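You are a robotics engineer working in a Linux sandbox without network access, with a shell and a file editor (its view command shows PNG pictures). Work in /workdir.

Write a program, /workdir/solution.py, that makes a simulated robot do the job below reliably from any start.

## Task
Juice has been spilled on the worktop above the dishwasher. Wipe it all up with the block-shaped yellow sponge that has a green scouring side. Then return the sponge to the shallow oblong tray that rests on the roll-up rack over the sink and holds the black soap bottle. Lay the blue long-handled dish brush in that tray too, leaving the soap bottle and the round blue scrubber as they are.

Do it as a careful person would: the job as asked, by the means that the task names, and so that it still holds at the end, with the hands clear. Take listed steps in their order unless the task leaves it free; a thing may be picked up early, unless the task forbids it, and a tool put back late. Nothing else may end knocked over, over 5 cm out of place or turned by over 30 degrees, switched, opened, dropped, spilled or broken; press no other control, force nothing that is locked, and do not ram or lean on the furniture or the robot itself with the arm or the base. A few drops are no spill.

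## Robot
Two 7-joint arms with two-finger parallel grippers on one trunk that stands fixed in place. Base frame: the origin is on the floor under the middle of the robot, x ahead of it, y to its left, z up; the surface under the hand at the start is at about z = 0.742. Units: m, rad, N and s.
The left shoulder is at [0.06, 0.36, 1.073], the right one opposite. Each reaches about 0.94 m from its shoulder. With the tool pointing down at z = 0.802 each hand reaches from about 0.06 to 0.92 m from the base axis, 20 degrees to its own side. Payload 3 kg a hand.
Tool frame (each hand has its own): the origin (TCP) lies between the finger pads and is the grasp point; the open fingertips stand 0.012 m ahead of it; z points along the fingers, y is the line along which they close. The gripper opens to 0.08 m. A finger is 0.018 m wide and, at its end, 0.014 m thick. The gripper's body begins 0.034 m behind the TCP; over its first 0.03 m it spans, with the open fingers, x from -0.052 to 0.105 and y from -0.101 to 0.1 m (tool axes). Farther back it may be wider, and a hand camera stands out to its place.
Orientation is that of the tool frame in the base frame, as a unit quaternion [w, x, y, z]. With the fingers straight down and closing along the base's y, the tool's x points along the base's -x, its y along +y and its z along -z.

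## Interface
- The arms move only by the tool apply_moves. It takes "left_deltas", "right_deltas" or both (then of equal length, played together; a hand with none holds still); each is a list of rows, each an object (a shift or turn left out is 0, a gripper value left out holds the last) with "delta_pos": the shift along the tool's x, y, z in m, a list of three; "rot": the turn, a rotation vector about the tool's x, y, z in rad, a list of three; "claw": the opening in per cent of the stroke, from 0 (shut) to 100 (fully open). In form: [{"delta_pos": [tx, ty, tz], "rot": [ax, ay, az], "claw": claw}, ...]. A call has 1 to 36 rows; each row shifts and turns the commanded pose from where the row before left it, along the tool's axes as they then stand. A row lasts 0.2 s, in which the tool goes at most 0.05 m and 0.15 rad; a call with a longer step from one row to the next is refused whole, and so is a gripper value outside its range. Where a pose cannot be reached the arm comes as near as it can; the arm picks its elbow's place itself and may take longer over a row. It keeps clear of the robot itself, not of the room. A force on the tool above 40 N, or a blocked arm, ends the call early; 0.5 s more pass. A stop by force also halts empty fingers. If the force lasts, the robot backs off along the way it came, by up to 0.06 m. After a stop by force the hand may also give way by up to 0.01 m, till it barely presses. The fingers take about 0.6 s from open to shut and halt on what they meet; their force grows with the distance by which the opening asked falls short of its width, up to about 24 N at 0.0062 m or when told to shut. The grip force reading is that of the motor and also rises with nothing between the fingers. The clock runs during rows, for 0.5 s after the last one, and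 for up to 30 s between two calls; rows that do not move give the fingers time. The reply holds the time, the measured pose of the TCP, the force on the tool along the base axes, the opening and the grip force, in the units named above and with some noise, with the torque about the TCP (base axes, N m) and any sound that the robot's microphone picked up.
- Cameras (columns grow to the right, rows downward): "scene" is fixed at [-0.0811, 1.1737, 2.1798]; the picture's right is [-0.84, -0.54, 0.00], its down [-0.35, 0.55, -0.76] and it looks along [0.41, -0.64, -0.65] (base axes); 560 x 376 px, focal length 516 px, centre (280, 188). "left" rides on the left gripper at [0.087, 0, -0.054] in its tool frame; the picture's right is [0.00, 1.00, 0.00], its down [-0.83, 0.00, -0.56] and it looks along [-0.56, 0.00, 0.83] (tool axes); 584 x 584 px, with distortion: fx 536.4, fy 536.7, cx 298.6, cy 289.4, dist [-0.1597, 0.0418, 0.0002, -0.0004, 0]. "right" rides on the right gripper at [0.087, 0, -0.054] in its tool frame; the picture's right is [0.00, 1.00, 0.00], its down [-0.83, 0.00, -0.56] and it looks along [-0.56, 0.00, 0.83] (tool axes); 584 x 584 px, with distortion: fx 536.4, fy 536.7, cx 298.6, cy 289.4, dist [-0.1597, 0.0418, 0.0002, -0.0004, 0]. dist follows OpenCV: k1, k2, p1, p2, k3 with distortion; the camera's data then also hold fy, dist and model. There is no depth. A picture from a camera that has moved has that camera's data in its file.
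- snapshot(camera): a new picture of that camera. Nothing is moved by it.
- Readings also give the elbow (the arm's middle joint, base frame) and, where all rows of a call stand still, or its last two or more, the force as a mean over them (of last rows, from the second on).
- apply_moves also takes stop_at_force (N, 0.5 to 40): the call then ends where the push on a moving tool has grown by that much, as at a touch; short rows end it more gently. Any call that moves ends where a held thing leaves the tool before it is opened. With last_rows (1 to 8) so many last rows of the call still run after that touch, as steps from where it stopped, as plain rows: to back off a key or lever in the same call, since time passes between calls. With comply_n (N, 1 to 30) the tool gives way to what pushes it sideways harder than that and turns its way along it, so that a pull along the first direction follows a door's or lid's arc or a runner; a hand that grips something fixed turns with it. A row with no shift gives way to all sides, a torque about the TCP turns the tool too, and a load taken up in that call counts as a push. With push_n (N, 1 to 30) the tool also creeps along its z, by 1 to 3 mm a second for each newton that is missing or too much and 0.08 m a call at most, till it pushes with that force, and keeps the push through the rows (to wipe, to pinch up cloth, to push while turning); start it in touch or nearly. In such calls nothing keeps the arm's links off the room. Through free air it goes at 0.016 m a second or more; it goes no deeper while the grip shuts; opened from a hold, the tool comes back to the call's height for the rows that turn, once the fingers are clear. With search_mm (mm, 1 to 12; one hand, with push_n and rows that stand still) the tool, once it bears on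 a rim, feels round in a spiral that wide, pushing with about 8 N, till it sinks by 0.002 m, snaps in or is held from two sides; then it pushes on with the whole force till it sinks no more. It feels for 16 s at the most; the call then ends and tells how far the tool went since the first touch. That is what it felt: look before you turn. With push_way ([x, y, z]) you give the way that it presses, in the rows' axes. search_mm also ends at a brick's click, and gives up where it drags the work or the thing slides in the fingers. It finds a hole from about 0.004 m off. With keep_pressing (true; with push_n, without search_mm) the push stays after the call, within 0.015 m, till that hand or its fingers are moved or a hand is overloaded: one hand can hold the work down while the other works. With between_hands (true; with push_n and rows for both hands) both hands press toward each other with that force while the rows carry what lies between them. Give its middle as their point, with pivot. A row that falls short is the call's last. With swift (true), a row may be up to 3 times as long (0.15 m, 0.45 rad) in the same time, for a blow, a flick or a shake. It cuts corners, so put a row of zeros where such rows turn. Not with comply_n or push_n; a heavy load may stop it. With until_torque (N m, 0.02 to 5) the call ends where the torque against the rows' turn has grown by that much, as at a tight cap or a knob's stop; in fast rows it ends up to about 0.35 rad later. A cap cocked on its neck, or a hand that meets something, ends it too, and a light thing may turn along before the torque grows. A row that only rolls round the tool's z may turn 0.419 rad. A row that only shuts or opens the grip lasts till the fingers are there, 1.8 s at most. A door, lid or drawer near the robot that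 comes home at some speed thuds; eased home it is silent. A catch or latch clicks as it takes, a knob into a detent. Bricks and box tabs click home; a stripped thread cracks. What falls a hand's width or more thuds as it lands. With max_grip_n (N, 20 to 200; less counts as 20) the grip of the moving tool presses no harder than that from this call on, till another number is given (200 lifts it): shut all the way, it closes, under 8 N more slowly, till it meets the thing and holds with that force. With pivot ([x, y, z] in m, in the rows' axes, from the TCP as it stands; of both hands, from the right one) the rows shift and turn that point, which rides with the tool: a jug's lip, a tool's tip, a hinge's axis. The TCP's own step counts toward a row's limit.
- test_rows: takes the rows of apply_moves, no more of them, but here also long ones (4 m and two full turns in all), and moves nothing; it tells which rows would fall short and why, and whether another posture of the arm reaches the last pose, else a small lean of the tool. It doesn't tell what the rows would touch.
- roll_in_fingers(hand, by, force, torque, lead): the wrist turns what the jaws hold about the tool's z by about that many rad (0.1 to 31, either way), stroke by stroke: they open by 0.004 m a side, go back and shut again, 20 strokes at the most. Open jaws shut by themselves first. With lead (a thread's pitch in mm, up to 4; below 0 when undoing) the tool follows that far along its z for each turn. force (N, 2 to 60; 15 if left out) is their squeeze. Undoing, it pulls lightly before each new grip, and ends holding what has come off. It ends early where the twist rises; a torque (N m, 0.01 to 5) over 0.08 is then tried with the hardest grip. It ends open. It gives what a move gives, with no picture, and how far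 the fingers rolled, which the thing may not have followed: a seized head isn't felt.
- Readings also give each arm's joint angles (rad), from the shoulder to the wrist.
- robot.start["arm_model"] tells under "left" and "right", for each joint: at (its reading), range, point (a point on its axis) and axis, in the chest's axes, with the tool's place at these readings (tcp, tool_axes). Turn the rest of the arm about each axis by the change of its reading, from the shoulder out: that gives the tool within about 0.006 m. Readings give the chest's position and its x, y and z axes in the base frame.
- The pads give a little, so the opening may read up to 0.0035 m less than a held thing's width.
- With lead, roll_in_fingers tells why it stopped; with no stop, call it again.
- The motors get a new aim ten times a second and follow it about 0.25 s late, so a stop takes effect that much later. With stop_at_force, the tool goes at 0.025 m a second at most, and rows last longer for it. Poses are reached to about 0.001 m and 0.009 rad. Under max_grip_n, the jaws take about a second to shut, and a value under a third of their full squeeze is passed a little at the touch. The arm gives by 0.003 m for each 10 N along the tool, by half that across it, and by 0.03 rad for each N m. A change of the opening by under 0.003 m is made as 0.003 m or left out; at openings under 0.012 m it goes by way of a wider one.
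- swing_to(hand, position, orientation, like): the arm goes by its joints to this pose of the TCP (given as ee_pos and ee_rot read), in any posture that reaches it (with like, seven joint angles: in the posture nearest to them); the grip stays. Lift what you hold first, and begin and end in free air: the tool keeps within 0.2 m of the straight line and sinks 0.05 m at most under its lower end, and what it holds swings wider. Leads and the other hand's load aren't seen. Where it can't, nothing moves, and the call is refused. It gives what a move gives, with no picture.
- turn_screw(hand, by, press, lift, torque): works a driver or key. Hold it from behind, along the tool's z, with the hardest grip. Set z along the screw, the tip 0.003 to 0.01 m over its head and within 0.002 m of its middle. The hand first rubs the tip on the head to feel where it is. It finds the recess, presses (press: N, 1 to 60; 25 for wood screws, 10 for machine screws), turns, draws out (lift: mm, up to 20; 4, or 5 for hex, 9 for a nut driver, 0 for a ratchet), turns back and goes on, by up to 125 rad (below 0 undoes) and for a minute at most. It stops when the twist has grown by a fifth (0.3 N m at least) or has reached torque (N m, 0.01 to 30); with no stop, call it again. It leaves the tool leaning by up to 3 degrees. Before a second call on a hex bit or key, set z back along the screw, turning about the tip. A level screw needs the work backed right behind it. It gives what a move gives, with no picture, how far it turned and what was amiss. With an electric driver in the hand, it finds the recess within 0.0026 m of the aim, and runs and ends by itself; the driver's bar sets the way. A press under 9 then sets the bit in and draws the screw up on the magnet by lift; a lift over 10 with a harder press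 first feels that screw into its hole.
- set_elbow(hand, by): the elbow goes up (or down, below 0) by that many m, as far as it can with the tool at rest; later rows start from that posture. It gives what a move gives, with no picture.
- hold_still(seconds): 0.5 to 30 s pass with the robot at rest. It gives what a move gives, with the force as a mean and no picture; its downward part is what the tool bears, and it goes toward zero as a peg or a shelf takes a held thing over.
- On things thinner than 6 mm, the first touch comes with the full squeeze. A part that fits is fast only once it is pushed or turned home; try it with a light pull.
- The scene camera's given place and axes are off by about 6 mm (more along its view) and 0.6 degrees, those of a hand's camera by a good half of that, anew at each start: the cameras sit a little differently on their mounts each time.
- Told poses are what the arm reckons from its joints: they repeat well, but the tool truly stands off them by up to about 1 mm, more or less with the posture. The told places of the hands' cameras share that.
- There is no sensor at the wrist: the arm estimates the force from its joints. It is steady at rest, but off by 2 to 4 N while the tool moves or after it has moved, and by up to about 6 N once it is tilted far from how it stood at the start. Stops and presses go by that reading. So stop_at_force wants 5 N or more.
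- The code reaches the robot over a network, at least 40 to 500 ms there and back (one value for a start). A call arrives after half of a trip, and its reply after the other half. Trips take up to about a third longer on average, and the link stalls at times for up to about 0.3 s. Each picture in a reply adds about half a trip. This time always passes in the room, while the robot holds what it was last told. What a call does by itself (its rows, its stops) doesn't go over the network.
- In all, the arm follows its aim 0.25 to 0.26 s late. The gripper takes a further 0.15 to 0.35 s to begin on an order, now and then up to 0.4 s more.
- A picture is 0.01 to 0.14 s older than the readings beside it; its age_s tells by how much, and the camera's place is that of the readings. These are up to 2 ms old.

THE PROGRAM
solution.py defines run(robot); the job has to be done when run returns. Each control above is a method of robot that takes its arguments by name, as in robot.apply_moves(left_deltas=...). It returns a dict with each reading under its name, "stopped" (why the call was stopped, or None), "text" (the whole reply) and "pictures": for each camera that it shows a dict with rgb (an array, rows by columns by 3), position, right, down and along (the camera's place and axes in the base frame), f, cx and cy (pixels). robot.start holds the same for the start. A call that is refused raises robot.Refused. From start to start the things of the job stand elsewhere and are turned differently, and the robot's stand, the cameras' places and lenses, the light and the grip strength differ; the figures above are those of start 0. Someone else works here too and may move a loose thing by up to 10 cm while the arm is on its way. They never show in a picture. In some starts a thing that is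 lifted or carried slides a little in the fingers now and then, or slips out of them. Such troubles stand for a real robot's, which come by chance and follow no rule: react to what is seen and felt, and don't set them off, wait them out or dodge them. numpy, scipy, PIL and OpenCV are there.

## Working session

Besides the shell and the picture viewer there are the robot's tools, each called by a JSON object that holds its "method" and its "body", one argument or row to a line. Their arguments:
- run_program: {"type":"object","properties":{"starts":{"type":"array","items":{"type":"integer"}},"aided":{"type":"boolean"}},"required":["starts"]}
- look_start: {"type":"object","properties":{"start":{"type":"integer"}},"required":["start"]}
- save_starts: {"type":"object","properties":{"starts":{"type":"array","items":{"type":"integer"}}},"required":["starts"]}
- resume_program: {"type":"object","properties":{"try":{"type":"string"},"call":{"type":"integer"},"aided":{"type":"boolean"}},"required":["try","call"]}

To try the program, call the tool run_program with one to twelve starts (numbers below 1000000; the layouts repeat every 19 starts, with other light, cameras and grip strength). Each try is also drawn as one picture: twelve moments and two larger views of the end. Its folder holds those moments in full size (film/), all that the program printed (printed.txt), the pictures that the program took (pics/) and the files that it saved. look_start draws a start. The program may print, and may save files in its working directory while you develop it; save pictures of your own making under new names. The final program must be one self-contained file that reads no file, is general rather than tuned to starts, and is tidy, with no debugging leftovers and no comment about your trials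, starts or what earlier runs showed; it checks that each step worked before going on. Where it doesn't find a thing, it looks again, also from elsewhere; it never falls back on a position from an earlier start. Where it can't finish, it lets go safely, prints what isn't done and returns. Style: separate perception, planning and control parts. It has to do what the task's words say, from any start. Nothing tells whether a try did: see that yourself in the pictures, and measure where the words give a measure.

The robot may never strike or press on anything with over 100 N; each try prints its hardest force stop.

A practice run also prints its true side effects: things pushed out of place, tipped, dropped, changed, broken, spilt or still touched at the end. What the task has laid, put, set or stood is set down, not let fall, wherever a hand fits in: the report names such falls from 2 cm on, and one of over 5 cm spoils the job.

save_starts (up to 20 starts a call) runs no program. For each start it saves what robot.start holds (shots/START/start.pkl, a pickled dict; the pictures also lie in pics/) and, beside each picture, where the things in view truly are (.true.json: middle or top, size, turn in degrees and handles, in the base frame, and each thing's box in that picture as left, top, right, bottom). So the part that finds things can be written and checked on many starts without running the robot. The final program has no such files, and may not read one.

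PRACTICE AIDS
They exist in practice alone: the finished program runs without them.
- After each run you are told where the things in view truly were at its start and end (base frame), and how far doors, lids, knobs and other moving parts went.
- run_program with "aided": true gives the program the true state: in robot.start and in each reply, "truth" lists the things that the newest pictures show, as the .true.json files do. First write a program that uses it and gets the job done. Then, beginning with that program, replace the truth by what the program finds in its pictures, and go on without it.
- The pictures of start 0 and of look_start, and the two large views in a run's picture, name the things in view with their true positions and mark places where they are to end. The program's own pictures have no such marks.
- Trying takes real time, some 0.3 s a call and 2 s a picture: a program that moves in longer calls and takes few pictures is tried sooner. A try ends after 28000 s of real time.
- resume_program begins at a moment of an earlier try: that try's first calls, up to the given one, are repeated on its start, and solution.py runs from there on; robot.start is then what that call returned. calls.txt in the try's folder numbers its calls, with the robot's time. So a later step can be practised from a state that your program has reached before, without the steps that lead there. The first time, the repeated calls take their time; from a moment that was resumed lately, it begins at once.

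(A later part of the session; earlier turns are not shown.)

{"method": "run_program", "body": {
  "starts": [193,197,208,195,144,174,192,199],
  "aided": true
}}

```text
start 193: the program ran to its end; ended at 232 s after 151 calls; force stops 0; side effects: none; picture: runs/017_start193/film.png
truly, at the start (base frame, m): sponge middle [0.58, 0.3, 0.929]; sponge tray top [0.757, -0.203, 0.932], turned -90.0 degrees; dish brush middle [0.721, 0.192, 0.94], turned 108.0 degrees; pull-down spray head middle [0.741, -0.506, 1.174], slid to -0.0 (shut 0.0, open 0.058); scrubber grip middle [0.778, -0.188, 1.0], turned -78.0 degrees; soap pump middle [0.892, -0.216, 1.147], slid to -0.0 (shut 0.0, open 0.011); rack rod middle [0.703, -0.247, 0.925], turned to -0.0 degrees (shut 0.0, open 42.0); rack rod middle [0.703, -0.262, 0.925], turned to 0.0 degrees (shut 0.0, open 42.0); rack rod middle [0.703, -0.232, 0.925], turned to 0.0 degrees (shut 0.0, open 42.0); rack rod middle [0.703, -0.278, 0.925], turned to -0.0 degrees (shut 0.0, open 42.0); rack rod middle [0.703, -0.217, 0.925], turned to -0.0 degrees (shut 0.0, open 42.0); rack rod middle [0.703, -0.293, 0.925], turned to -0.0 degrees (shut 0.0, open 42.0); rack rod middle [0.703, -0.202, 0.925], turned to -0.0 degrees (shut 0.0, open 42.0); rack rod middle [0.703, -0.187, 0.925], turned to 0.0 degrees (shut 0.0, open 42.0); rack rod middle [0.703, -0.172, 0.925], turned to 0.0 degrees (shut 0.0, open 42.0); roll-up drying rack middle [0.703, -0.338, 0.924], turned -90.0 degrees
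truly, at the end (base frame, m): sponge middle [0.653, -0.177, 0.946]; dish brush middle [0.708, -0.257, 0.958], turned 174.0 degrees; pull-down spray head middle [0.741, -0.506, 1.174], slid to -0.0 (shut 0.0, open 0.058); roll-up drying rack middle [0.703, -0.338, 0.924], turned -90.0 degrees; rack rod middle [0.703, -0.293, 0.925], turned to -0.0 degrees (shut 0.0, open 42.0); rack rod middle [0.703, -0.278, 0.925], turned to -0.0 degrees (shut 0.0, open 42.0); rack rod middle [0.703, -0.262, 0.925], turned to 0.0 degrees (shut 0.0, open 42.0); rack rod middle [0.703, -0.247, 0.925], turned to -0.0 degrees (shut 0.0, open 42.0); rack rod middle [0.703, -0.232, 0.925], turned to -0.0 degrees (shut 0.0, open 42.0)
truly, parts that move: pull-down spray head slides from 0 (shut) to 58 (open) mm: -0 at the start, -0 to -0 on the way, -0 at the end; soap pump slides from 0 (shut) to 11 (open) mm: -0 at the start, -0 to -0 on the way, -0 at the end; rack rod turns from 0 (shut) to 42 (open) degrees: -0 at the start, -0 to -0 on the way, -0 at the end; rack rod turns from 0 (shut) to 42 (open) degrees: 0 at the start, 0 to 0 on the way, 0 at the end; rack rod turns from 0 (shut) to 42 (open) degrees: 0 at the start, 0 to 0 on the way, -0 at the end; rack rod turns from 0 (shut) to 42 (open) degrees: -0 at the start, -0 to -0 on the way, -0 at the end; rack rod turns from 0 (shut) to 42 (open) degrees: -0 at the start, -0 to -0 on the way, 0 at the end; rack rod turns from 0 (shut) to 42 (open) degrees: -0 at the start, -0 to -0 on the way, -0 at the end
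done: the juice is wiped up, the sponge and the brush lie in the tray

start 197: the program ran to its end; ended at 341 s after 197 calls; force stops 0; side effects: none; picture: runs/017_start197/film.png
truly, at the start (base frame, m): sponge middle [0.58, 0.3, 0.929]; sponge tray top [0.757, -0.203, 0.932], turned -90.0 degrees; dish brush middle [0.755, 0.292, 0.94], turned -12.0 degrees; rack rod middle [0.703, -0.247, 0.925], turned to -0.0 degrees (shut 0.0, open 42.0); rack rod middle [0.703, -0.232, 0.925], turned to 0.0 degrees (shut 0.0, open 42.0); rack rod middle [0.703, -0.262, 0.925], turned to 0.0 degrees (shut 0.0, open 42.0); rack rod middle [0.703, -0.217, 0.925], turned to -0.0 degrees (shut 0.0, open 42.0); rack rod middle [0.703, -0.277, 0.925], turned to -0.0 degrees (shut 0.0, open 42.0); rack rod middle [0.703, -0.202, 0.925], turned to -0.0 degrees (shut 0.0, open 42.0); rack rod middle [0.703, -0.293, 0.925], turned to -0.0 degrees (shut 0.0, open 42.0); rack rod middle [0.703, -0.187, 0.925], turned to 0.0 degrees (shut 0.0, open 42.0); rack rod middle [0.703, -0.172, 0.925], turned to 0.0 degrees (shut 0.0, open 42.0); rack rod middle [0.703, -0.157, 0.925], turned to 0.0 degrees (shut 0.0, open 42.0); roll-up drying rack middle [0.703, -0.338, 0.924], turned -90.0 degrees; rack rod middle [0.703, -0.142, 0.925], turned to -0.0 degrees (shut 0.0, open 42.0); rack rod middle [0.703, -0.126, 0.925], turned to -0.0 degrees (shut 0.0, open 42.0)
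truly, at the end (base frame, m): sponge middle [0.654, -0.176, 0.946]; dish brush middle [0.708, -0.259, 0.958], turned 173.0 degrees; roll-up drying rack middle [0.704, -0.337, 0.924], turned -90.0 degrees; rack rod middle [0.704, -0.292, 0.925], turned to -0.0 degrees (shut 0.0, open 42.0); rack rod middle [0.704, -0.277, 0.925], turned to -0.0 degrees (shut 0.0, open 42.0); rack rod middle [0.704, -0.262, 0.925], turned to 0.0 degrees (shut 0.0, open 42.0); rack rod middle [0.704, -0.247, 0.925], turned to -0.0 degrees (shut 0.0, open 42.0); rack rod middle [0.704, -0.232, 0.925], turned to -0.0 degrees (shut 0.0, open 42.0); rack rod middle [0.704, -0.217, 0.925], turned to 0.0 degrees (shut 0.0, open 42.0)
truly, parts that move: rack rod turns from 0 (shut) to 42 (open) degrees: -0 at the start, -0 to -0 on the way, -0 at the end; rack rod turns from 0 (shut) to 42 (open) degrees: 0 at the start, 0 to 0 on the way, -0 at the end; rack rod turns from 0 (shut) to 42 (open) degrees: 0 at the start, 0 to 0 on the way, 0 at the end; rack rod turns from 0 (shut) to 42 (open) degrees: -0 at the start, -0 to -0 on the way, 0 at the end; rack rod turns from 0 (shut) to 42 (open) degrees: -0 at the start, -0 to -0 on the way, -0 at the end; rack rod turns from 0 (shut) to 42 (open) degrees: -0 at the start, -0 to -0 on the way, -0 at the end; rack rod turns from 0 (shut) to 42 (open) degrees: -0 at the start, -0 to -0 on the way, -0 at the end; rack rod turns from 0 (shut) to 42 (open) degrees: 0 at the start, 0 to 0 on the way, -0 at the end
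trying again: the left arm was stopped in row 9 (left hand): the held thing left the tool; the commanded pose is now the measured one
trying again: the left arm was stopped in row 3 (left hand): the held thing left the tool; the commanded pose is now the measured one
trying again: the left arm was stopped in row 11 (left hand): the held thing left the tool; the commanded pose is now the measured one
trying again: the left arm was stopped in row 12 (left hand): the held thing left the tool; the commanded pose is now the measured one
done: the juice is wiped up, the sponge and the brush lie in the tray

start 208: the program ran to its end; ended at 231 s after 149 calls; force stops 0; side effects: none; picture: runs/017_start208/film.png
truly, at the start (base frame, m): sponge middle [0.58, 0.3, 0.929]; sponge tray top [0.757, -0.203, 0.932], turned -90.0 degrees; dish brush middle [0.714, 0.303, 0.94], turned -93.0 degrees; scrubber grip middle [0.778, -0.188, 1.0], turned -78.0 degrees; rack rod middle [0.703, -0.202, 0.925], turned to -0.0 degrees (shut 0.0, open 42.0); rack rod middle [0.703, -0.217, 0.925], turned to -0.0 degrees (shut 0.0, open 42.0); rack rod middle [0.703, -0.187, 0.925], turned to 0.0 degrees (shut 0.0, open 42.0); rack rod middle [0.703, -0.232, 0.925], turned to 0.0 degrees (shut 0.0, open 42.0); rack rod middle [0.703, -0.172, 0.925], turned to 0.0 degrees (shut 0.0, open 42.0); rack rod middle [0.703, -0.247, 0.925], turned to -0.0 degrees (shut 0.0, open 42.0); rack rod middle [0.703, -0.157, 0.925], turned to 0.0 degrees (shut 0.0, open 42.0); rack rod middle [0.703, -0.262, 0.925], turned to 0.0 degrees (shut 0.0, open 42.0); rack rod middle [0.703, -0.142, 0.925], turned to -0.0 degrees (shut 0.0, open 42.0); soap pump middle [0.892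, -0.216, 1.147], slid to -0.0 (shut 0.0, open 0.011); rack rod middle [0.703, -0.278, 0.925], turned to -0.0 degrees (shut 0.0, open 42.0); pot scrubber middle [0.778, -0.188, 0.953]
truly, at the end (base frame, m): sponge middle [0.654, -0.175, 0.946]; dish brush middle [0.715, -0.256, 0.958], turned 174.0 degrees; pull-down spray head middle [0.741, -0.506, 1.174], slid to -0.0 (shut 0.0, open 0.058); roll-up drying rack middle [0.703, -0.338, 0.924], turned -90.0 degrees; rack rod middle [0.703, -0.293, 0.925], turned to -0.0 degrees (shut 0.0, open 42.0); rack rod middle [0.703, -0.278, 0.925], turned to -0.0 degrees (shut 0.0, open 42.0); rack rod middle [0.703, -0.262, 0.925], turned to 0.0 degrees (shut 0.0, open 42.0); rack rod middle [0.703, -0.247, 0.925], turned to -0.0 degrees (shut 0.0, open 42.0); rack rod middle [0.703, -0.232, 0.925], turned to -0.0 degrees (shut 0.0, open 42.0); rack rod middle [0.703, -0.217, 0.925], turned to 0.0 degrees (shut 0.0, open 42.0)
truly, parts that move: rack rod turns from 0 (shut) to 42 (open) degrees: -0 at the start, -0 to -0 on the way, -0 at the end; rack rod turns from 0 (shut) to 42 (open) degrees: -0 at the start, -0 to -0 on the way, 0 at the end; rack rod turns from 0 (shut) to 42 (open) degrees: 0 at the start, 0 to 0 on the way, -0 at the end; rack rod turns from 0 (shut) to 42 (open) degrees: 0 at the start, 0 to 0 on the way, -0 at the end; rack rod turns from 0 (shut) to 42 (open) degrees: 0 at the start, 0 to 0 on the way, 0 at the end; rack rod turns from 0 (shut) to 42 (open) degrees: -0 at the start, -0 to -0 on the way, -0 at the end; rack rod turns from 0 (shut) to 42 (open) degrees: 0 at the start, 0 to 0 on the way, 0 at the end; rack rod turns from 0 (shut) to 42 (open) degrees: 0 at the start, 0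 to 0 on the way, 0 at the end
done: the juice is wiped up, the sponge and the brush lie in the tray

start 195: the program ran to its end; ended at 617 s after 361 calls; force stops 0; side effects: none; picture: runs/017_start195/film.png
truly, at the start (base frame, m): sponge middle [0.53, 0.35, 0.929]; sponge tray top [0.707, -0.153, 0.932], turned -90.0 degrees; dish brush middle [0.713, 0.136, 0.94], turned 121.0 degrees; rack rod middle [0.653, -0.197, 0.925], turned to -0.0 degrees (shut 0.0, open 42.0); rack rod middle [0.653, -0.212, 0.925], turned to 0.0 degrees (shut 0.0, open 42.0); rack rod middle [0.653, -0.182, 0.925], turned to 0.0 degrees (shut 0.0, open 42.0); scrubber grip middle [0.728, -0.138, 1.0], turned -78.0 degrees; rack rod middle [0.653, -0.228, 0.925], turned to -0.0 degrees (shut 0.0, open 42.0); rack rod middle [0.653, -0.167, 0.925], turned to -0.0 degrees (shut 0.0, open 42.0); rack rod middle [0.653, -0.243, 0.925], turned to -0.0 degrees (shut 0.0, open 42.0); rack rod middle [0.653, -0.152, 0.925], turned to -0.0 degrees (shut 0.0, open 42.0); rack rod middle [0.653, -0.137, 0.925], turned to 0.0 degrees (shut 0.0, open 42.0); rack rod middle [0.653, -0.122, 0.925], turned to 0.0 degrees (shut 0.0, open 42.0); rack rod middle [0.653, -0.107, 0.925], turned to 0.0 degrees (shut 0.0, open 42.0); roll-up drying rack middle [0.653, -0.288, 0.924], turned -90.0 degrees; pull-down spray head middle [0.691, -0.456, 1.174], slid to -0.0 (shut 0.0, open 0.058)
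truly, at the end (base frame, m): sponge middle [0.606, -0.125, 0.946]; sponge tray top [0.707, -0.153, 0.932], turned -90.0 degrees; dish brush middle [0.676, 0.021, 0.931], turned 150.0 degrees; pull-down spray head middle [0.691, -0.456, 1.174], slid to -0.0 (shut 0.0, open 0.058); roll-up drying rack middle [0.653, -0.288, 0.924], turned -90.0 degrees; tap spout middle [0.813, -0.456, 1.251], turned to 0.0 degrees (shut 0.0, open 35.0); rack rod middle [0.653, -0.243, 0.925], turned to -0.0 degrees (shut 0.0, open 42.0); rack rod middle [0.653, -0.228, 0.925], turned to 0.0 degrees (shut 0.0, open 42.0); rack rod middle [0.653, -0.212, 0.925], turned to 0.0 degrees (shut 0.0, open 42.0); paper towel roll middle [0.816, 0.562, 1.062], turned -90.0 degrees
truly, parts that move: rack rod turns from 0 (shut) to 42 (open) degrees: -0 at the start, -0 to -0 on the way, -0 at the end; rack rod turns from 0 (shut) to 42 (open) degrees: 0 at the start, 0 to 0 on the way, 0 at the end; rack rod turns from 0 (shut) to 42 (open) degrees: 0 at the start, 0 to 0 on the way, 0 at the end; rack rod turns from 0 (shut) to 42 (open) degrees: -0 at the start, -0 to -0 on the way, 0 at the end; rack rod turns from 0 (shut) to 42 (open) degrees: -0 at the start, -0 to -0 on the way, -0 at the end; rack rod turns from 0 (shut) to 42 (open) degrees: -0 at the start, -0 to -0 on the way, -0 at the end; rack rod turns from 0 (shut) to 42 (open) degrees: -0 at the start, -0 to -0 on the way, -0 at the end; rack rod turns from 0 (shut) to 42 (open) degrees: 0 at the start, 0 to 0 on the way, 0 at the end
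trying again: the left arm was stopped in row 4 (left hand): the held thing left the tool; the commanded pose is now the measured one
trying again: the right arm was stopped in row 4 (right hand): the held thing left the tool; the commanded pose is now the measured one
trying again: the right arm was stopped in row 11 (right hand): the held thing left the tool; the commanded pose is now the measured one
trying again: the dish brush does not sit in the fingers as planned
trying again: the dish brush does not sit in the fingers as planned
trying again: the dish brush does not sit in the fingers as planned
trying again: the dish brush does not sit in the fingers as planned
trying again: the dish brush does not sit in the fingers as planned
trying again: the dish brush does not sit in the fingers as planned
trying again: the dish brush does not sit in the fingers as planned
trying again: the dish brush does not sit in the fingers as planned
trying again: the dish brush does not sit in the fingers as planned
trying again: the dish brush does not sit in the fingers as planned
trying again: the dish brush does not sit in the fingers as planned
trying again: the dish brush does not sit in the fingers as planned
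trying again: the dish brush does not sit in the fingers as planned
giving up: the dish brush could not be laid in the tray
not done: laying the dish brush in the tray

start 144: the program ran to its end; ended at 328 s after 218 calls; force stops 0; side effects: none; picture: runs/017_start144/film.png
truly, at the start (base frame, m): sponge middle [0.73, 0.35, 0.929]; sponge tray top [0.907, -0.153, 0.932], turned -90.0 degrees; dish brush middle [0.873, 0.206, 0.94], turned -43.0 degrees; rack rod middle [0.853, -0.182, 0.925], turned to 0.0 degrees (shut 0.0, open 42.0); rack rod middle [0.853, -0.167, 0.925], turned to -0.0 degrees (shut 0.0, open 42.0); rack rod middle [0.853, -0.197, 0.925], turned to -0.0 degrees (shut 0.0, open 42.0); rack rod middle [0.853, -0.152, 0.925], turned to -0.0 degrees (shut 0.0, open 42.0); rack rod middle [0.853, -0.212, 0.925], turned to 0.0 degrees (shut 0.0, open 42.0); rack rod middle [0.853, -0.137, 0.925], turned to 0.0 degrees (shut 0.0, open 42.0); rack rod middle [0.853, -0.228, 0.925], turned to -0.0 degrees (shut 0.0, open 42.0); rack rod middle [0.853, -0.122, 0.925], turned to 0.0 degrees (shut 0.0, open 42.0); rack rod middle [0.853, -0.243, 0.925], turned to -0.0 degrees (shut 0.0, open 42.0); rack rod middle [0.853, -0.107, 0.925], turned to 0.0 degrees (shut 0.0, open 42.0); rack rod middle [0.853, -0.092, 0.925], turned to -0.0 degrees (shut 0.0, open 42.0); rack rod middle [0.853, -0.077, 0.925], turned to -0.0 degrees (shut 0.0, open 42.0); rack rod middle [0.853, -0.061, 0.925], turned to 0.0 degrees (shut 0.0, open 42.0)
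truly, at the end (base frame, m): sponge middle [0.854, -0.203, 0.946]; dish brush middle [0.857, -0.198, 0.965], turned -179.0 degrees; dishwasher power button middle [0.496, 0.551, 0.866], slid to -0.0 (shut 0.0, open 0.002)
truly, parts that move: rack rod turns from 0 (shut) to 42 (open) degrees: 0 at the start, 0 to 0 on the way, 0 at the end; rack rod turns from 0 (shut) to 42 (open) degrees: -0 at the start, -0 to -0 on the way, -0 at the end; rack rod turns from 0 (shut) to 42 (open) degrees: -0 at the start, -0 to -0 on the way, -0 at the end; rack rod turns from 0 (shut) to 42 (open) degrees: -0 at the start, -0 to -0 on the way, -0 at the end; rack rod turns from 0 (shut) to 42 (open) degrees: 0 at the start, 0 to 0 on the way, -0 at the end; rack rod turns from 0 (shut) to 42 (open) degrees: 0 at the start, 0 to 0 on the way, 0 at the end; rack rod turns from 0 (shut) to 42 (open) degrees: -0 at the start, -0 to -0 on the way, 0 at the end; rack rod turns from 0 (shut) to 42 (open) degrees: 0 at the start, 0 to 0 on the way, 0 at the end
trying again: the right arm was stopped in row 5 (right hand): the held thing left the tool; the commanded pose is now the measured one
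giving up: the sponge was not found
done: the juice is wiped up, the sponge and the brush lie in the tray

start 174: the program ran to its end; ended at 244 s after 147 calls; force stops 0; side effects: none; picture: runs/017_start174/film.png
truly, at the start (base frame, m): sponge middle [0.58, 0.3, 0.929]; sponge tray top [0.757, -0.203, 0.932], turned -90.0 degrees; dish brush middle [0.721, 0.192, 0.94], turned 108.0 degrees; rack rod middle [0.703, -0.127, 0.925], turned to -0.0 degrees (shut 0.0, open 42.0); rack rod middle [0.703, -0.111, 0.925], turned to 0.0 degrees (shut 0.0, open 42.0); rack rod middle [0.703, -0.142, 0.925], turned to -0.0 degrees (shut 0.0, open 42.0); rack rod middle [0.703, -0.096, 0.925], turned to -0.0 degrees (shut 0.0, open 42.0); rack rod middle [0.703, -0.157, 0.925], turned to 0.0 degrees (shut 0.0, open 42.0); rack rod middle [0.703, -0.172, 0.925], turned to 0.0 degrees (shut 0.0, open 42.0); rack rod middle [0.703, -0.187, 0.925], turned to 0.0 degrees (shut 0.0, open 42.0); rack rod middle [0.703, -0.202, 0.925], turned to -0.0 degrees (shut 0.0, open 42.0); scrubber grip middle [0.778, -0.188, 1.0], turned -78.0 degrees; rack rod middle [0.703, -0.217, 0.925], turned to -0.0 degrees (shut 0.0, open 42.0); rack rod middle [0.703, -0.232, 0.925], turned to 0.0 degrees (shut 0.0, open 42.0); rack rod middle [0.703, -0.247, 0.925], turned to -0.0 degrees (shut 0.0, open 42.0); rack rod middle [0.703, -0.262, 0.925], turned to 0.0 degrees (shut 0.0, open 42.0)
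truly, at the end (base frame, m): sponge middle [0.651, -0.176, 0.946]; dish brush middle [0.711, -0.253, 0.958], turned 176.0 degrees; roll-up drying rack middle [0.703, -0.338, 0.924], turned -90.0 degrees; rack rod middle [0.703, -0.293, 0.925], turned to -0.0 degrees (shut 0.0, open 42.0); rack rod middle [0.703, -0.278, 0.925], turned to -0.0 degrees (shut 0.0, open 42.0); rack rod middle [0.703, -0.262, 0.925], turned to 0.0 degrees (shut 0.0, open 42.0); rack rod middle [0.703, -0.247, 0.925], turned to -0.0 degrees (shut 0.0, open 42.0); rack rod middle [0.703, -0.232, 0.925], turned to -0.0 degrees (shut 0.0, open 42.0); rack rod middle [0.703, -0.217, 0.925], turned to 0.0 degrees (shut 0.0, open 42.0)
truly, parts that move: rack rod turns from 0 (shut) to 42 (open) degrees: -0 at the start, -0 to -0 on the way, -0 at the end; rack rod turns from 0 (shut) to 42 (open) degrees: 0 at the start, 0 to 0 on the way, 0 at the end; rack rod turns from 0 (shut) to 42 (open) degrees: -0 at the start, -0 to -0 on the way, -0 at the end; rack rod turns from 0 (shut) to 42 (open) degrees: -0 at the start, -0 to -0 on the way, -0 at the end; rack rod turns from 0 (shut) to 42 (open) degrees: 0 at the start, 0 to 0 on the way, 0 at the end; rack rod turns from 0 (shut) to 42 (open) degrees: 0 at the start, 0 to 0 on the way, 0 at the end; rack rod turns from 0 (shut) to 42 (open) degrees: 0 at the start, 0 to 0 on the way, -0 at the end; rack rod turns from 0 (shut) to 42 (open) degrees: -0 at the start, -0 to -0 on the way, -0 at the end
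done: the juice is wiped up, the sponge and the brush lie in the tray

start 192: the program ran to its end; ended at 230 s after 146 calls; force stops 0; side effects: none; picture: runs/017_start192/film.png
truly, at the start (base frame, m): sponge middle [0.53, 0.4, 0.929]; dish brush middle [0.637, 0.463, 0.94], turned -87.0 degrees; soap pump middle [0.842, -0.116, 1.147], slid to -0.0 (shut 0.0, open 0.011); scrubber grip middle [0.728, -0.088, 1.0], turned -78.0 degrees; pot scrubber middle [0.728, -0.088, 0.953]; rack rod middle [0.653, -0.117, 0.925], turned to -0.0 degrees (shut 0.0, open 42.0); rack rod middle [0.653, -0.132, 0.925], turned to 0.0 degrees (shut 0.0, open 42.0); rack rod middle [0.653, -0.102, 0.925], turned to -0.0 degrees (shut 0.0, open 42.0); rack rod middle [0.653, -0.147, 0.925], turned to -0.0 degrees (shut 0.0, open 42.0); rack rod middle [0.653, -0.087, 0.925], turned to 0.0 degrees (shut 0.0, open 42.0); rack rod middle [0.653, -0.162, 0.925], turned to 0.0 degrees (shut 0.0, open 42.0); sponge tray middle [0.707, -0.103, 0.938], turned -88.0 degrees; rack rod middle [0.653, -0.072, 0.925], turned to 0.0 degrees (shut 0.0, open 42.0); rack rod middle [0.653, -0.178, 0.925], turned to -0.0 degrees (shut 0.0, open 42.0); rack rod middle [0.653, -0.057, 0.925], turned to 0.0 degrees (shut 0.0, open 42.0); rack rod middle [0.653, -0.193, 0.925], turned to -0.0 degrees (shut 0.0, open 42.0)
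truly, at the end (base frame, m): sponge middle [0.603, -0.075, 0.946]; dish brush middle [0.645, -0.152, 0.948], turned 176.0 degrees; pull-down spray head middle [0.691, -0.406, 1.174], slid to -0.0 (shut 0.0, open 0.058); tap spout middle [0.813, -0.406, 1.251], turned to 0.0 degrees (shut 0.0, open 35.0); roll-up drying rack middle [0.653, -0.238, 0.924], turned -90.0 degrees; rack rod middle [0.653, -0.193, 0.925], turned to -0.0 degrees (shut 0.0, open 42.0); rack rod middle [0.653, -0.178, 0.925], turned to -0.0 degrees (shut 0.0, open 42.0)
truly, parts that move: soap pump slides from 0 (shut) to 11 (open) mm: -0 at the start, -0 to -0 on the way, -0 at the end; rack rod turns from 0 (shut) to 42 (open) degrees: -0 at the start, -0 to -0 on the way, 0 at the end; rack rod turns from 0 (shut) to 42 (open) degrees: 0 at the start, 0 to 0 on the way, -0 at the end; rack rod turns from 0 (shut) to 42 (open) degrees: -0 at the start, -0 to -0 on the way, 0 at the end; rack rod turns from 0 (shut) to 42 (open) degrees: -0 at the start, -0 to -0 on the way, -0 at the end; rack rod turns from 0 (shut) to 42 (open) degrees: 0 at the start, 0 to 0 on the way, -0 at the end; rack rod turns from 0 (shut) to 42 (open) degrees: 0 at the start, 0 to 0 on the way, 0 at the end; rack rod turns from 0 (shut) to 42 (open) degrees: 0 at the start, 0 to 0 on the way, 0 at the end
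trying again: the left arm was stopped in row 8 (left hand): the held thing left the tool; the commanded pose is now the measured one
done: the juice is wiped up, the sponge and the brush lie in the tray

start 199: the program ran to its end; ended at 211 s after 147 calls; force stops 0; side effects: none; picture: runs/017_start199/film.png
truly, at the start (base frame, m): sponge middle [0.58, 0.3, 0.929]; sponge tray top [0.757, -0.203, 0.932], turned -90.0 degrees; dish brush middle [0.803, 0.222, 0.94], turned -157.0 degrees; rack rod middle [0.703, -0.187, 0.925], turned to 0.0 degrees (shut 0.0, open 42.0); rack rod middle [0.703, -0.172, 0.925], turned to 0.0 degrees (shut 0.0, open 42.0); scrubber grip middle [0.778, -0.188, 1.0], turned -78.0 degrees; rack rod middle [0.703, -0.202, 0.925], turned to -0.0 degrees (shut 0.0, open 42.0); rack rod middle [0.703, -0.157, 0.925], turned to 0.0 degrees (shut 0.0, open 42.0); rack rod middle [0.703, -0.217, 0.925], turned to -0.0 degrees (shut 0.0, open 42.0); rack rod middle [0.703, -0.142, 0.925], turned to -0.0 degrees (shut 0.0, open 42.0); rack rod middle [0.703, -0.232, 0.925], turned to 0.0 degrees (shut 0.0, open 42.0); rack rod middle [0.703, -0.127, 0.925], turned to -0.0 degrees (shut 0.0, open 42.0); rack rod middle [0.703, -0.247, 0.925], turned to -0.0 degrees (shut 0.0, open 42.0); rack rod middle [0.703, -0.111, 0.925], turned to 0.0 degrees (shut 0.0, open 42.0); rack rod middle [0.703, -0.262, 0.925], turned to 0.0 degrees (shut 0.0, open 42.0); rack rod middle [0.703, -0.096, 0.925], turned to -0.0 degrees (shut 0.0, open 42.0)
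truly, at the end (base frame, m): sponge middle [0.654, -0.176, 0.946]; dish brush middle [0.712, -0.257, 0.958], turned 175.0 degrees; roll-up drying rack middle [0.703, -0.338, 0.924], turned -90.0 degrees; rack rod middle [0.703, -0.293, 0.925], turned to -0.0 degrees (shut 0.0, open 42.0); rack rod middle [0.703, -0.278, 0.925], turned to -0.0 degrees (shut 0.0, open 42.0); rack rod middle [0.703, -0.262, 0.925], turned to 0.0 degrees (shut 0.0, open 42.0); rack rod middle [0.703, -0.247, 0.925], turned to -0.0 degrees (shut 0.0, open 42.0); rack rod middle [0.703, -0.232, 0.925], turned to -0.0 degrees (shut 0.0, open 42.0); rack rod middle [0.703, -0.217, 0.925], turned to 0.0 degrees (shut 0.0, open 42.0)
truly, parts that move: rack rod turns from 0 (shut) to 42 (open) degrees: 0 at the start, 0 to 0 on the way, -0 at the end; rack rod turns from 0 (shut) to 42 (open) degrees: 0 at the start, 0 to 0 on the way, 0 at the end; rack rod turns from 0 (shut) to 42 (open) degrees: -0 at the start, -0 to -0 on the way, -0 at the end; rack rod turns from 0 (shut) to 42 (open) degrees: 0 at the start, 0 to 0 on the way, 0 at the end; rack rod turns from 0 (shut) to 42 (open) degrees: -0 at the start, -0 to -0 on the way, 0 at the end; rack rod turns from 0 (shut) to 42 (open) degrees: -0 at the start, -0 to -0 on the way, -0 at the end; rack rod turns from 0 (shut) to 42 (open) degrees: 0 at the start, 0 to 0 on the way, -0 at the end; rack rod turns from 0 (shut) to 42 (open) degrees: -0 at the start, -0 to -0 on the way, -0 at the end
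done: the juice is wiped up, the sponge and the brush lie in the tray
```

```bash
cd /workdir && python3 dev/slips.py 'runs/017_*'; grep -v " mv \| look " runs/017_start195/log.txt | grep -A28 "PLAN dish" | tail -n +1 | sed -n 1,45p | cut -c1-170
```

```text
017_start144 l site 0.07 0.051 tilt 0.15 -0.22 -0.78 ('0.0144', '17.7') ok
017_start144 r site 0.007 0.046 tilt 0.03 -0.02 0.27 ('0.0475', '16.6') SLIP 3.2s tcp [0.6384, -0.0458, 1.0199] -> [ 0.651 -0.079  0.953] yaw 45 tilt 97
017_start144 r site 0.006 0.031 tilt -0.06 0.14 -0.72 ('0.0454', '8.2') slid
017_start174 l site 0.007 0.046 tilt 0.00 -0.02 -1.25 ('0.0475', '15.5') ok
017_start174 r site 0.007 0.046 tilt 0.03 -0.02 0.29 ('0.0475', '15.1') ok
017_start192 l site 0.007 0.046 tilt 0.00 -0.02 1.61 ('0.0476', '16.3') SLIP 4.1s tcp [0.5832, 0.2221, 1.0203] -> [0.452 0.345 0.941] yaw 46 tilt 93
017_start192 l site 0.006 0.031 tilt -0.11 0.07 -0.68 ('0.0452', '29.8') ok
017_start193 l site 0.007 0.046 tilt -0.00 -0.02 -1.25 ('0.0479', '14.0') ok
017_start193 r site 0.007 0.046 tilt 0.03 -0.02 0.30 ('0.0475', '13.4') slid
017_start195 l site 0.007 0.046 tilt 0.00 -0.13 -1.01 ('0.0479', '15.6') SLIP 2.0s tcp [0.6732, 0.2013, 1.0189] -> [0.641 0.18  0.946] yaw -50 tilt 0
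017_start195 r site 0.007 0.046 tilt 0.07 -0.16 0.03 ('0.0477', '16.3') SLIP 1.9s tcp [0.6438, 0.177, 1.0179] -> [0.637 0.171 0.946] yaw -50 tilt 0
017_start195 r site 0.007 0.046 tilt 0.05 -0.14 -0.28 ('0.0477', '13.5') SLIP 7.3s tcp [0.4813, -0.0933, 1.0187] -> [0.577 0.079 0.94 ] yaw -35 tilt 93
017_start195 l site 0.006 0.031 tilt -0.11 -0.04 -2.09 ('0.0447', '15.9') ok
017_start195 l site 0.006 0.031 tilt -0.11 -0.04 -2.10 ('0.0449', '20.0') ok
017_start195 l site 0.006 0.031 tilt -0.11 -0.04 -2.11 ('0.0451', '24.9') ok
017_start195 l site 0.006 0.031 tilt -0.11 -0.04 -2.12 ('0.0449', '20.2') ok
017_start195 l site 0.006 0.031 tilt -0.11 -0.04 -2.12 ('0.0449', '22.5') ok
017_start195 l site 0.006 0.031 tilt -0.11 -0.04 -2.13 ('0.0451', '22.5') ok
017_start195 l site 0.006 0.031 tilt -0.11 -0.04 -2.14 ('0.0451', '22.0') ok
017_start195 l site 0.006 0.031 tilt -0.11 -0.04 -2.15 ('0.0447', '16.4') ok
017_start195 l site 0.006 0.031 tilt -0.11 -0.04 -2.15 ('0.0449', '21.9') ok
017_start195 l site 0.006 0.031 tilt -0.11 -0.04 -2.15 ('0.0449', '22.7') ok
017_start195 l site 0.006 0.031 tilt -0.11 -0.04 -2.15 ('0.0449', '22.5') ok
017_start195 l site 0.006 0.031 tilt -0.11 -0.04 -2.13 ('0.0451', '25.4') ok
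017_start195 l site 0.006 0.031 tilt -0.11 -0.04 -2.12 ('0.0449', '19.1') ok
017_start197 l site 0.007 0.046 tilt 0.00 -0.09 -0.21 ('0.0473', '23.9') SLIP 5.3s tcp [0.7899, 0.2094, 0.9915] -> [0.802 0.215 0.948] yaw 146 tilt 0
017_start197 l site 0.007 0.046 tilt 0.00 -0.09 -0.60 ('0.0473', '26.3') SLIP 2.3s tcp [0.7987, 0.217, 0.9915] -> [0.804 0.217 0.948] yaw 137 tilt 0
017_start197 l site 0.007 0.046 tilt 0.00 -0.09 -0.75 ('0.0473', '23.1') SLIP 5.6s tcp [0.7527, 0.1342, 0.9908] -> [0.758 0.173 0.948] yaw 120 tilt 0
017_start197 l site 0.007 0.046 tilt 0.00 0.02 -1.04 ('0.0473', '22.7') SLIP 5.8s tcp [0.7177, 0.0867, 0.9921] -> [0.724 0.097 0.948] yaw 87 tilt 0
017_start197 r site 0.007 0.046 tilt -0.03 -0.24 1.22 ('0.0473', '23.1') ok
017_start199 l site 0.007 0.046 tilt -0.00 -0.02 0.40 ('0.0476', '18.5') ok
017_start199 r site 0.007 0.046 tilt 0.03 -0.02 0.31 ('0.0476', '18.9') ok
017_start208 l site 0.007 0.046 tilt 0.00 0.02 -1.62 ('0.0476', '11.6') ok
017_start208 r site 0.007 0.046 tilt -0.00 -0.02 0.51 ('0.0476', '11.2') ok
 131.5 PLAN dish brush left site [0.007 0.    0.046] tilt/yaw [ 0.    -0.127 -1.015] goal [ 0.575 -0.198  0.929] -6 cost 2.4 strokes 0
 137.2   fit dish brush m 0.88 at [0.671 0.204 0.945] yaw -58 tilt 0 bottom 0.9121 ERR [-0.8  1.2 -3.2] yaw 0.8
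 139.5   fit dish brush m 0.87 at [0.67  0.204 0.945] yaw -58 tilt 0 bottom 0.9121 ERR [-1.4  1.  -3.2] yaw 0.8
 144.6   fit dish brush m 0.93 at [0.671 0.205 0.944] yaw -58 tilt 0 bottom 0.9118 ERR [-0.8  1.9 -3.5] yaw 0.8
 146.6 PRINT trying again: the left arm was stopped in row 4 (left hand): the held thing left the tool; the commanded pose is now the measured one
 154.6   measure dish brush m 0.87 at [0.64  0.18  0.947] yaw -49 tilt 2 bottom 0.9142 ERR [-1.2  0.8 -1.2] yaw -0.2
 154.6   settle dish brush m 0.88 at [0.641 0.18  0.946] yaw -50 tilt 0 bottom 0.9131 ERR [-0.6  1.1 -2.2] yaw -0.5
 154.6 PLAN dish brush right site [0.007 0.    0.046] tilt/yaw [ 0.073 -0.162  0.028] goal [ 0.575 -0.198  0.929] -6 cost 2.2 strokes 0
 164.5   fit dish brush m 0.86 at [0.641 0.18  0.946] yaw -50 tilt 0 bottom 0.9131 ERR [-0.4  0.4 -2.2] yaw -0.5
 166.8   fit dish brush m 0.92 at [0.64  0.18  0.946] yaw -50 tilt 0 bottom 0.9131 ERR [-1.8  0.9 -2.2] yaw -0.5
 171.7   fit dish brush m 0.89 at [0.641 0.181 0.943] yaw -49 tilt 0 bottom 0.9107 ERR [-1.2  3.5 -4.3] yaw -0.4
 173.6 PRINT trying again: the right arm was stopped in row 4 (right hand): the held thing left the tool; the commanded pose is now the measured one
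 182.0   measure dish brush m 0.87 at [0.636 0.17  0.946] yaw -50 tilt 1 bottom 0.9135 ERR [-1.   0.8 -1.8] yaw -0.1
 182.0   settle dish brush m 0.87 at [0.637 0.171 0.946] yaw -50 tilt 0 bottom 0.9131 ERR [-0.7  1.1 -2.2] yaw -0.2
 182.0 PLAN dish brush right site [0.007 0.    0.046] tilt/yaw [ 0.053 -0.143 -0.281] goal [ 0.575 -0.198  0.929] -6 cost 2.1 strokes 0
 188.0   fit dish brush m 0.89 at [0.636 0.171 0.946] yaw -50 tilt 0 bottom 0.9131 ERR [-1.1  1.8 -2.2] yaw -0.2
 190.2   fit dish brush m 0.89 at [0.636 0.172 0.946] yaw -50 tilt 0 bottom 0.9131 ERR [-1.3  2.1 -2.2] yaw -0.2
 195.0   fit dish brush m 0.87 at [0.638 0.171 0.941] yaw -50 tilt 0 bottom 0.9081 ERR [-0.1  1.6 -7.2] yaw -0.3
 197.1 HAS_SLID False
 199.3 HAS_SLID False
 202.3 PRINT trying again: the right arm was stopped in row 11 (right hand): the held thing left the tool; the commanded pose is now the measured one
 210.2   measure dish brush m 0.80 at [0.581 0.084 0.935] yaw -36 tilt 96 bottom 0.9097 ERR [ 0.9  2.9 -3.8] yaw -7.1
 220.7   measure dish brush m 0.87 at [0.578 0.08  0.937] yaw -35 tilt 93 bottom 0.9102 ERR [-1.6  0.2 -1.6] yaw -6.4
 220.7   settle dish brush m 0.86 at [0.577 0.079 0.94 ] yaw -35 tilt 93 bottom 0.9131 ERR [-2.  -0.3 -0.3] yaw -6.1
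 220.7 PLAN dish brush left site [0.006 0.003 0.031] tilt/yaw [-0.114 -0.04  -2.087] goal [ 0.567 -0.162  0.958] -10 cost 4.6 strokes 0
 234.6   fit dish brush m 0.84 at [0.58  0.079 0.94 ] yaw -35 tilt 93 bottom 0.9131 ERR [ 1.2 -0.4 -0.3] yaw -6.1
 236.9   fit dish brush m 0.90 at [0.579 0.081 0.94 ] yaw -35 tilt 93 bottom 0.9131 ERR [-0.7  1.3 -0.3] yaw -6.1
 244.2   fit dish brush m 0.73 at [0.575 0.079 0.922] yaw -35 tilt 94 bottom 0.8958 ERR [ -5.3   2.5 -17.3] yaw -5.1
 244.2 PRINT trying again: the dish brush does not sit in the fingers as planned
 254.0   measure dish brush m 0.88 at [0.58  0.078 0.938] yaw -36 tilt 92 bottom 0.9108 ERR [-1.   0.6 -0.7] yaw -6.0
 254.0   settle dish brush m 0.87 at [0.579 0.078 0.94 ] yaw -36 tilt 93 bottom 0.9131 ERR [-1.5  0.6 -0.3] yaw -6.1
 254.0 PLAN dish brush left site [0.006 0.003 0.031] tilt/yaw [-0.114 -0.04  -2.105] goal [ 0.567 -0.162  0.958] -10 cost 4.6 strokes 0
 264.6   fit dish brush m 0.83 at [0.582 0.078 0.94 ] yaw -36 tilt 93 bottom 0.9131 ERR [ 1.5 -0.2 -0.3] yaw -6.1
 266.9   fit dish brush m 0.91 at [0.581 0.079 0.94 ] yaw -36 tilt 93 bottom 0.9131 ERR [ 0.3  1.2 -0.3] yaw -6.1
 274.4   fit dish brush m 0.71 at [0.578 0.079 0.924] yaw -36 tilt 93 bottom 0.8971 ERR [ -5.2   3.9 -16. ] yaw -6.0
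 274.4 PRINT trying again: the dish brush does not sit in the fingers as planned
 284.7   measure dish brush m 0.88 at [0.582 0.077 0.939] yaw -36 tilt 92 bottom 0.9116 ERR [-1.3  1.8 -0.1] yaw -6.4
 284.7   settle dish brush m 0.88 at [0.582 0.077 0.94 ] yaw -37 tilt 93 bottom 0.9131 ERR [-1.5  1.8 -0.3] yaw -6.6
 284.7 PLAN dish brush left site [0.006 0.003 0.031] tilt/yaw [-0.114 -0.04  -2.113] goal [ 0.567 -0.162  0.958] -10 cost 4.6 strokes 0
 295.4   fit dish brush m 0.84 at [0.584 0.076 0.94 ] yaw -37 tilt 93 bottom 0.9131 ERR [ 0.6  1.  -0.3] yaw -6.6
 297.6   fit dish brush m 0.90 at [0.584 0.077 0.94 ] yaw -37 tilt 93 bottom 0.9131 ERR [ 0.4  2.1 -0.3] yaw -6.6
 304.7   fit dish brush m 0.71 at [0.58  0.078 0.924] yaw -37 tilt 93 bottom 0.8973 ERR [ -5.1   3.5 -16.5] yaw -5.6
 304.7 PRINT trying again: the dish brush does not sit in the fingers as planned
 314.9   measure dish brush m 0.88 at [0.584 0.075 0.938] yaw -37 tilt 92 bottom 0.9105 ERR [-1.2  0.7 -0.3] yaw -5.8
 314.9   settle dish brush m 0.88 at [0.584 0.075 0.94 ] yaw -37 tilt 93 bottom 0.9131 ERR [-1.6  0.6 -0.3] yaw -5.9
```

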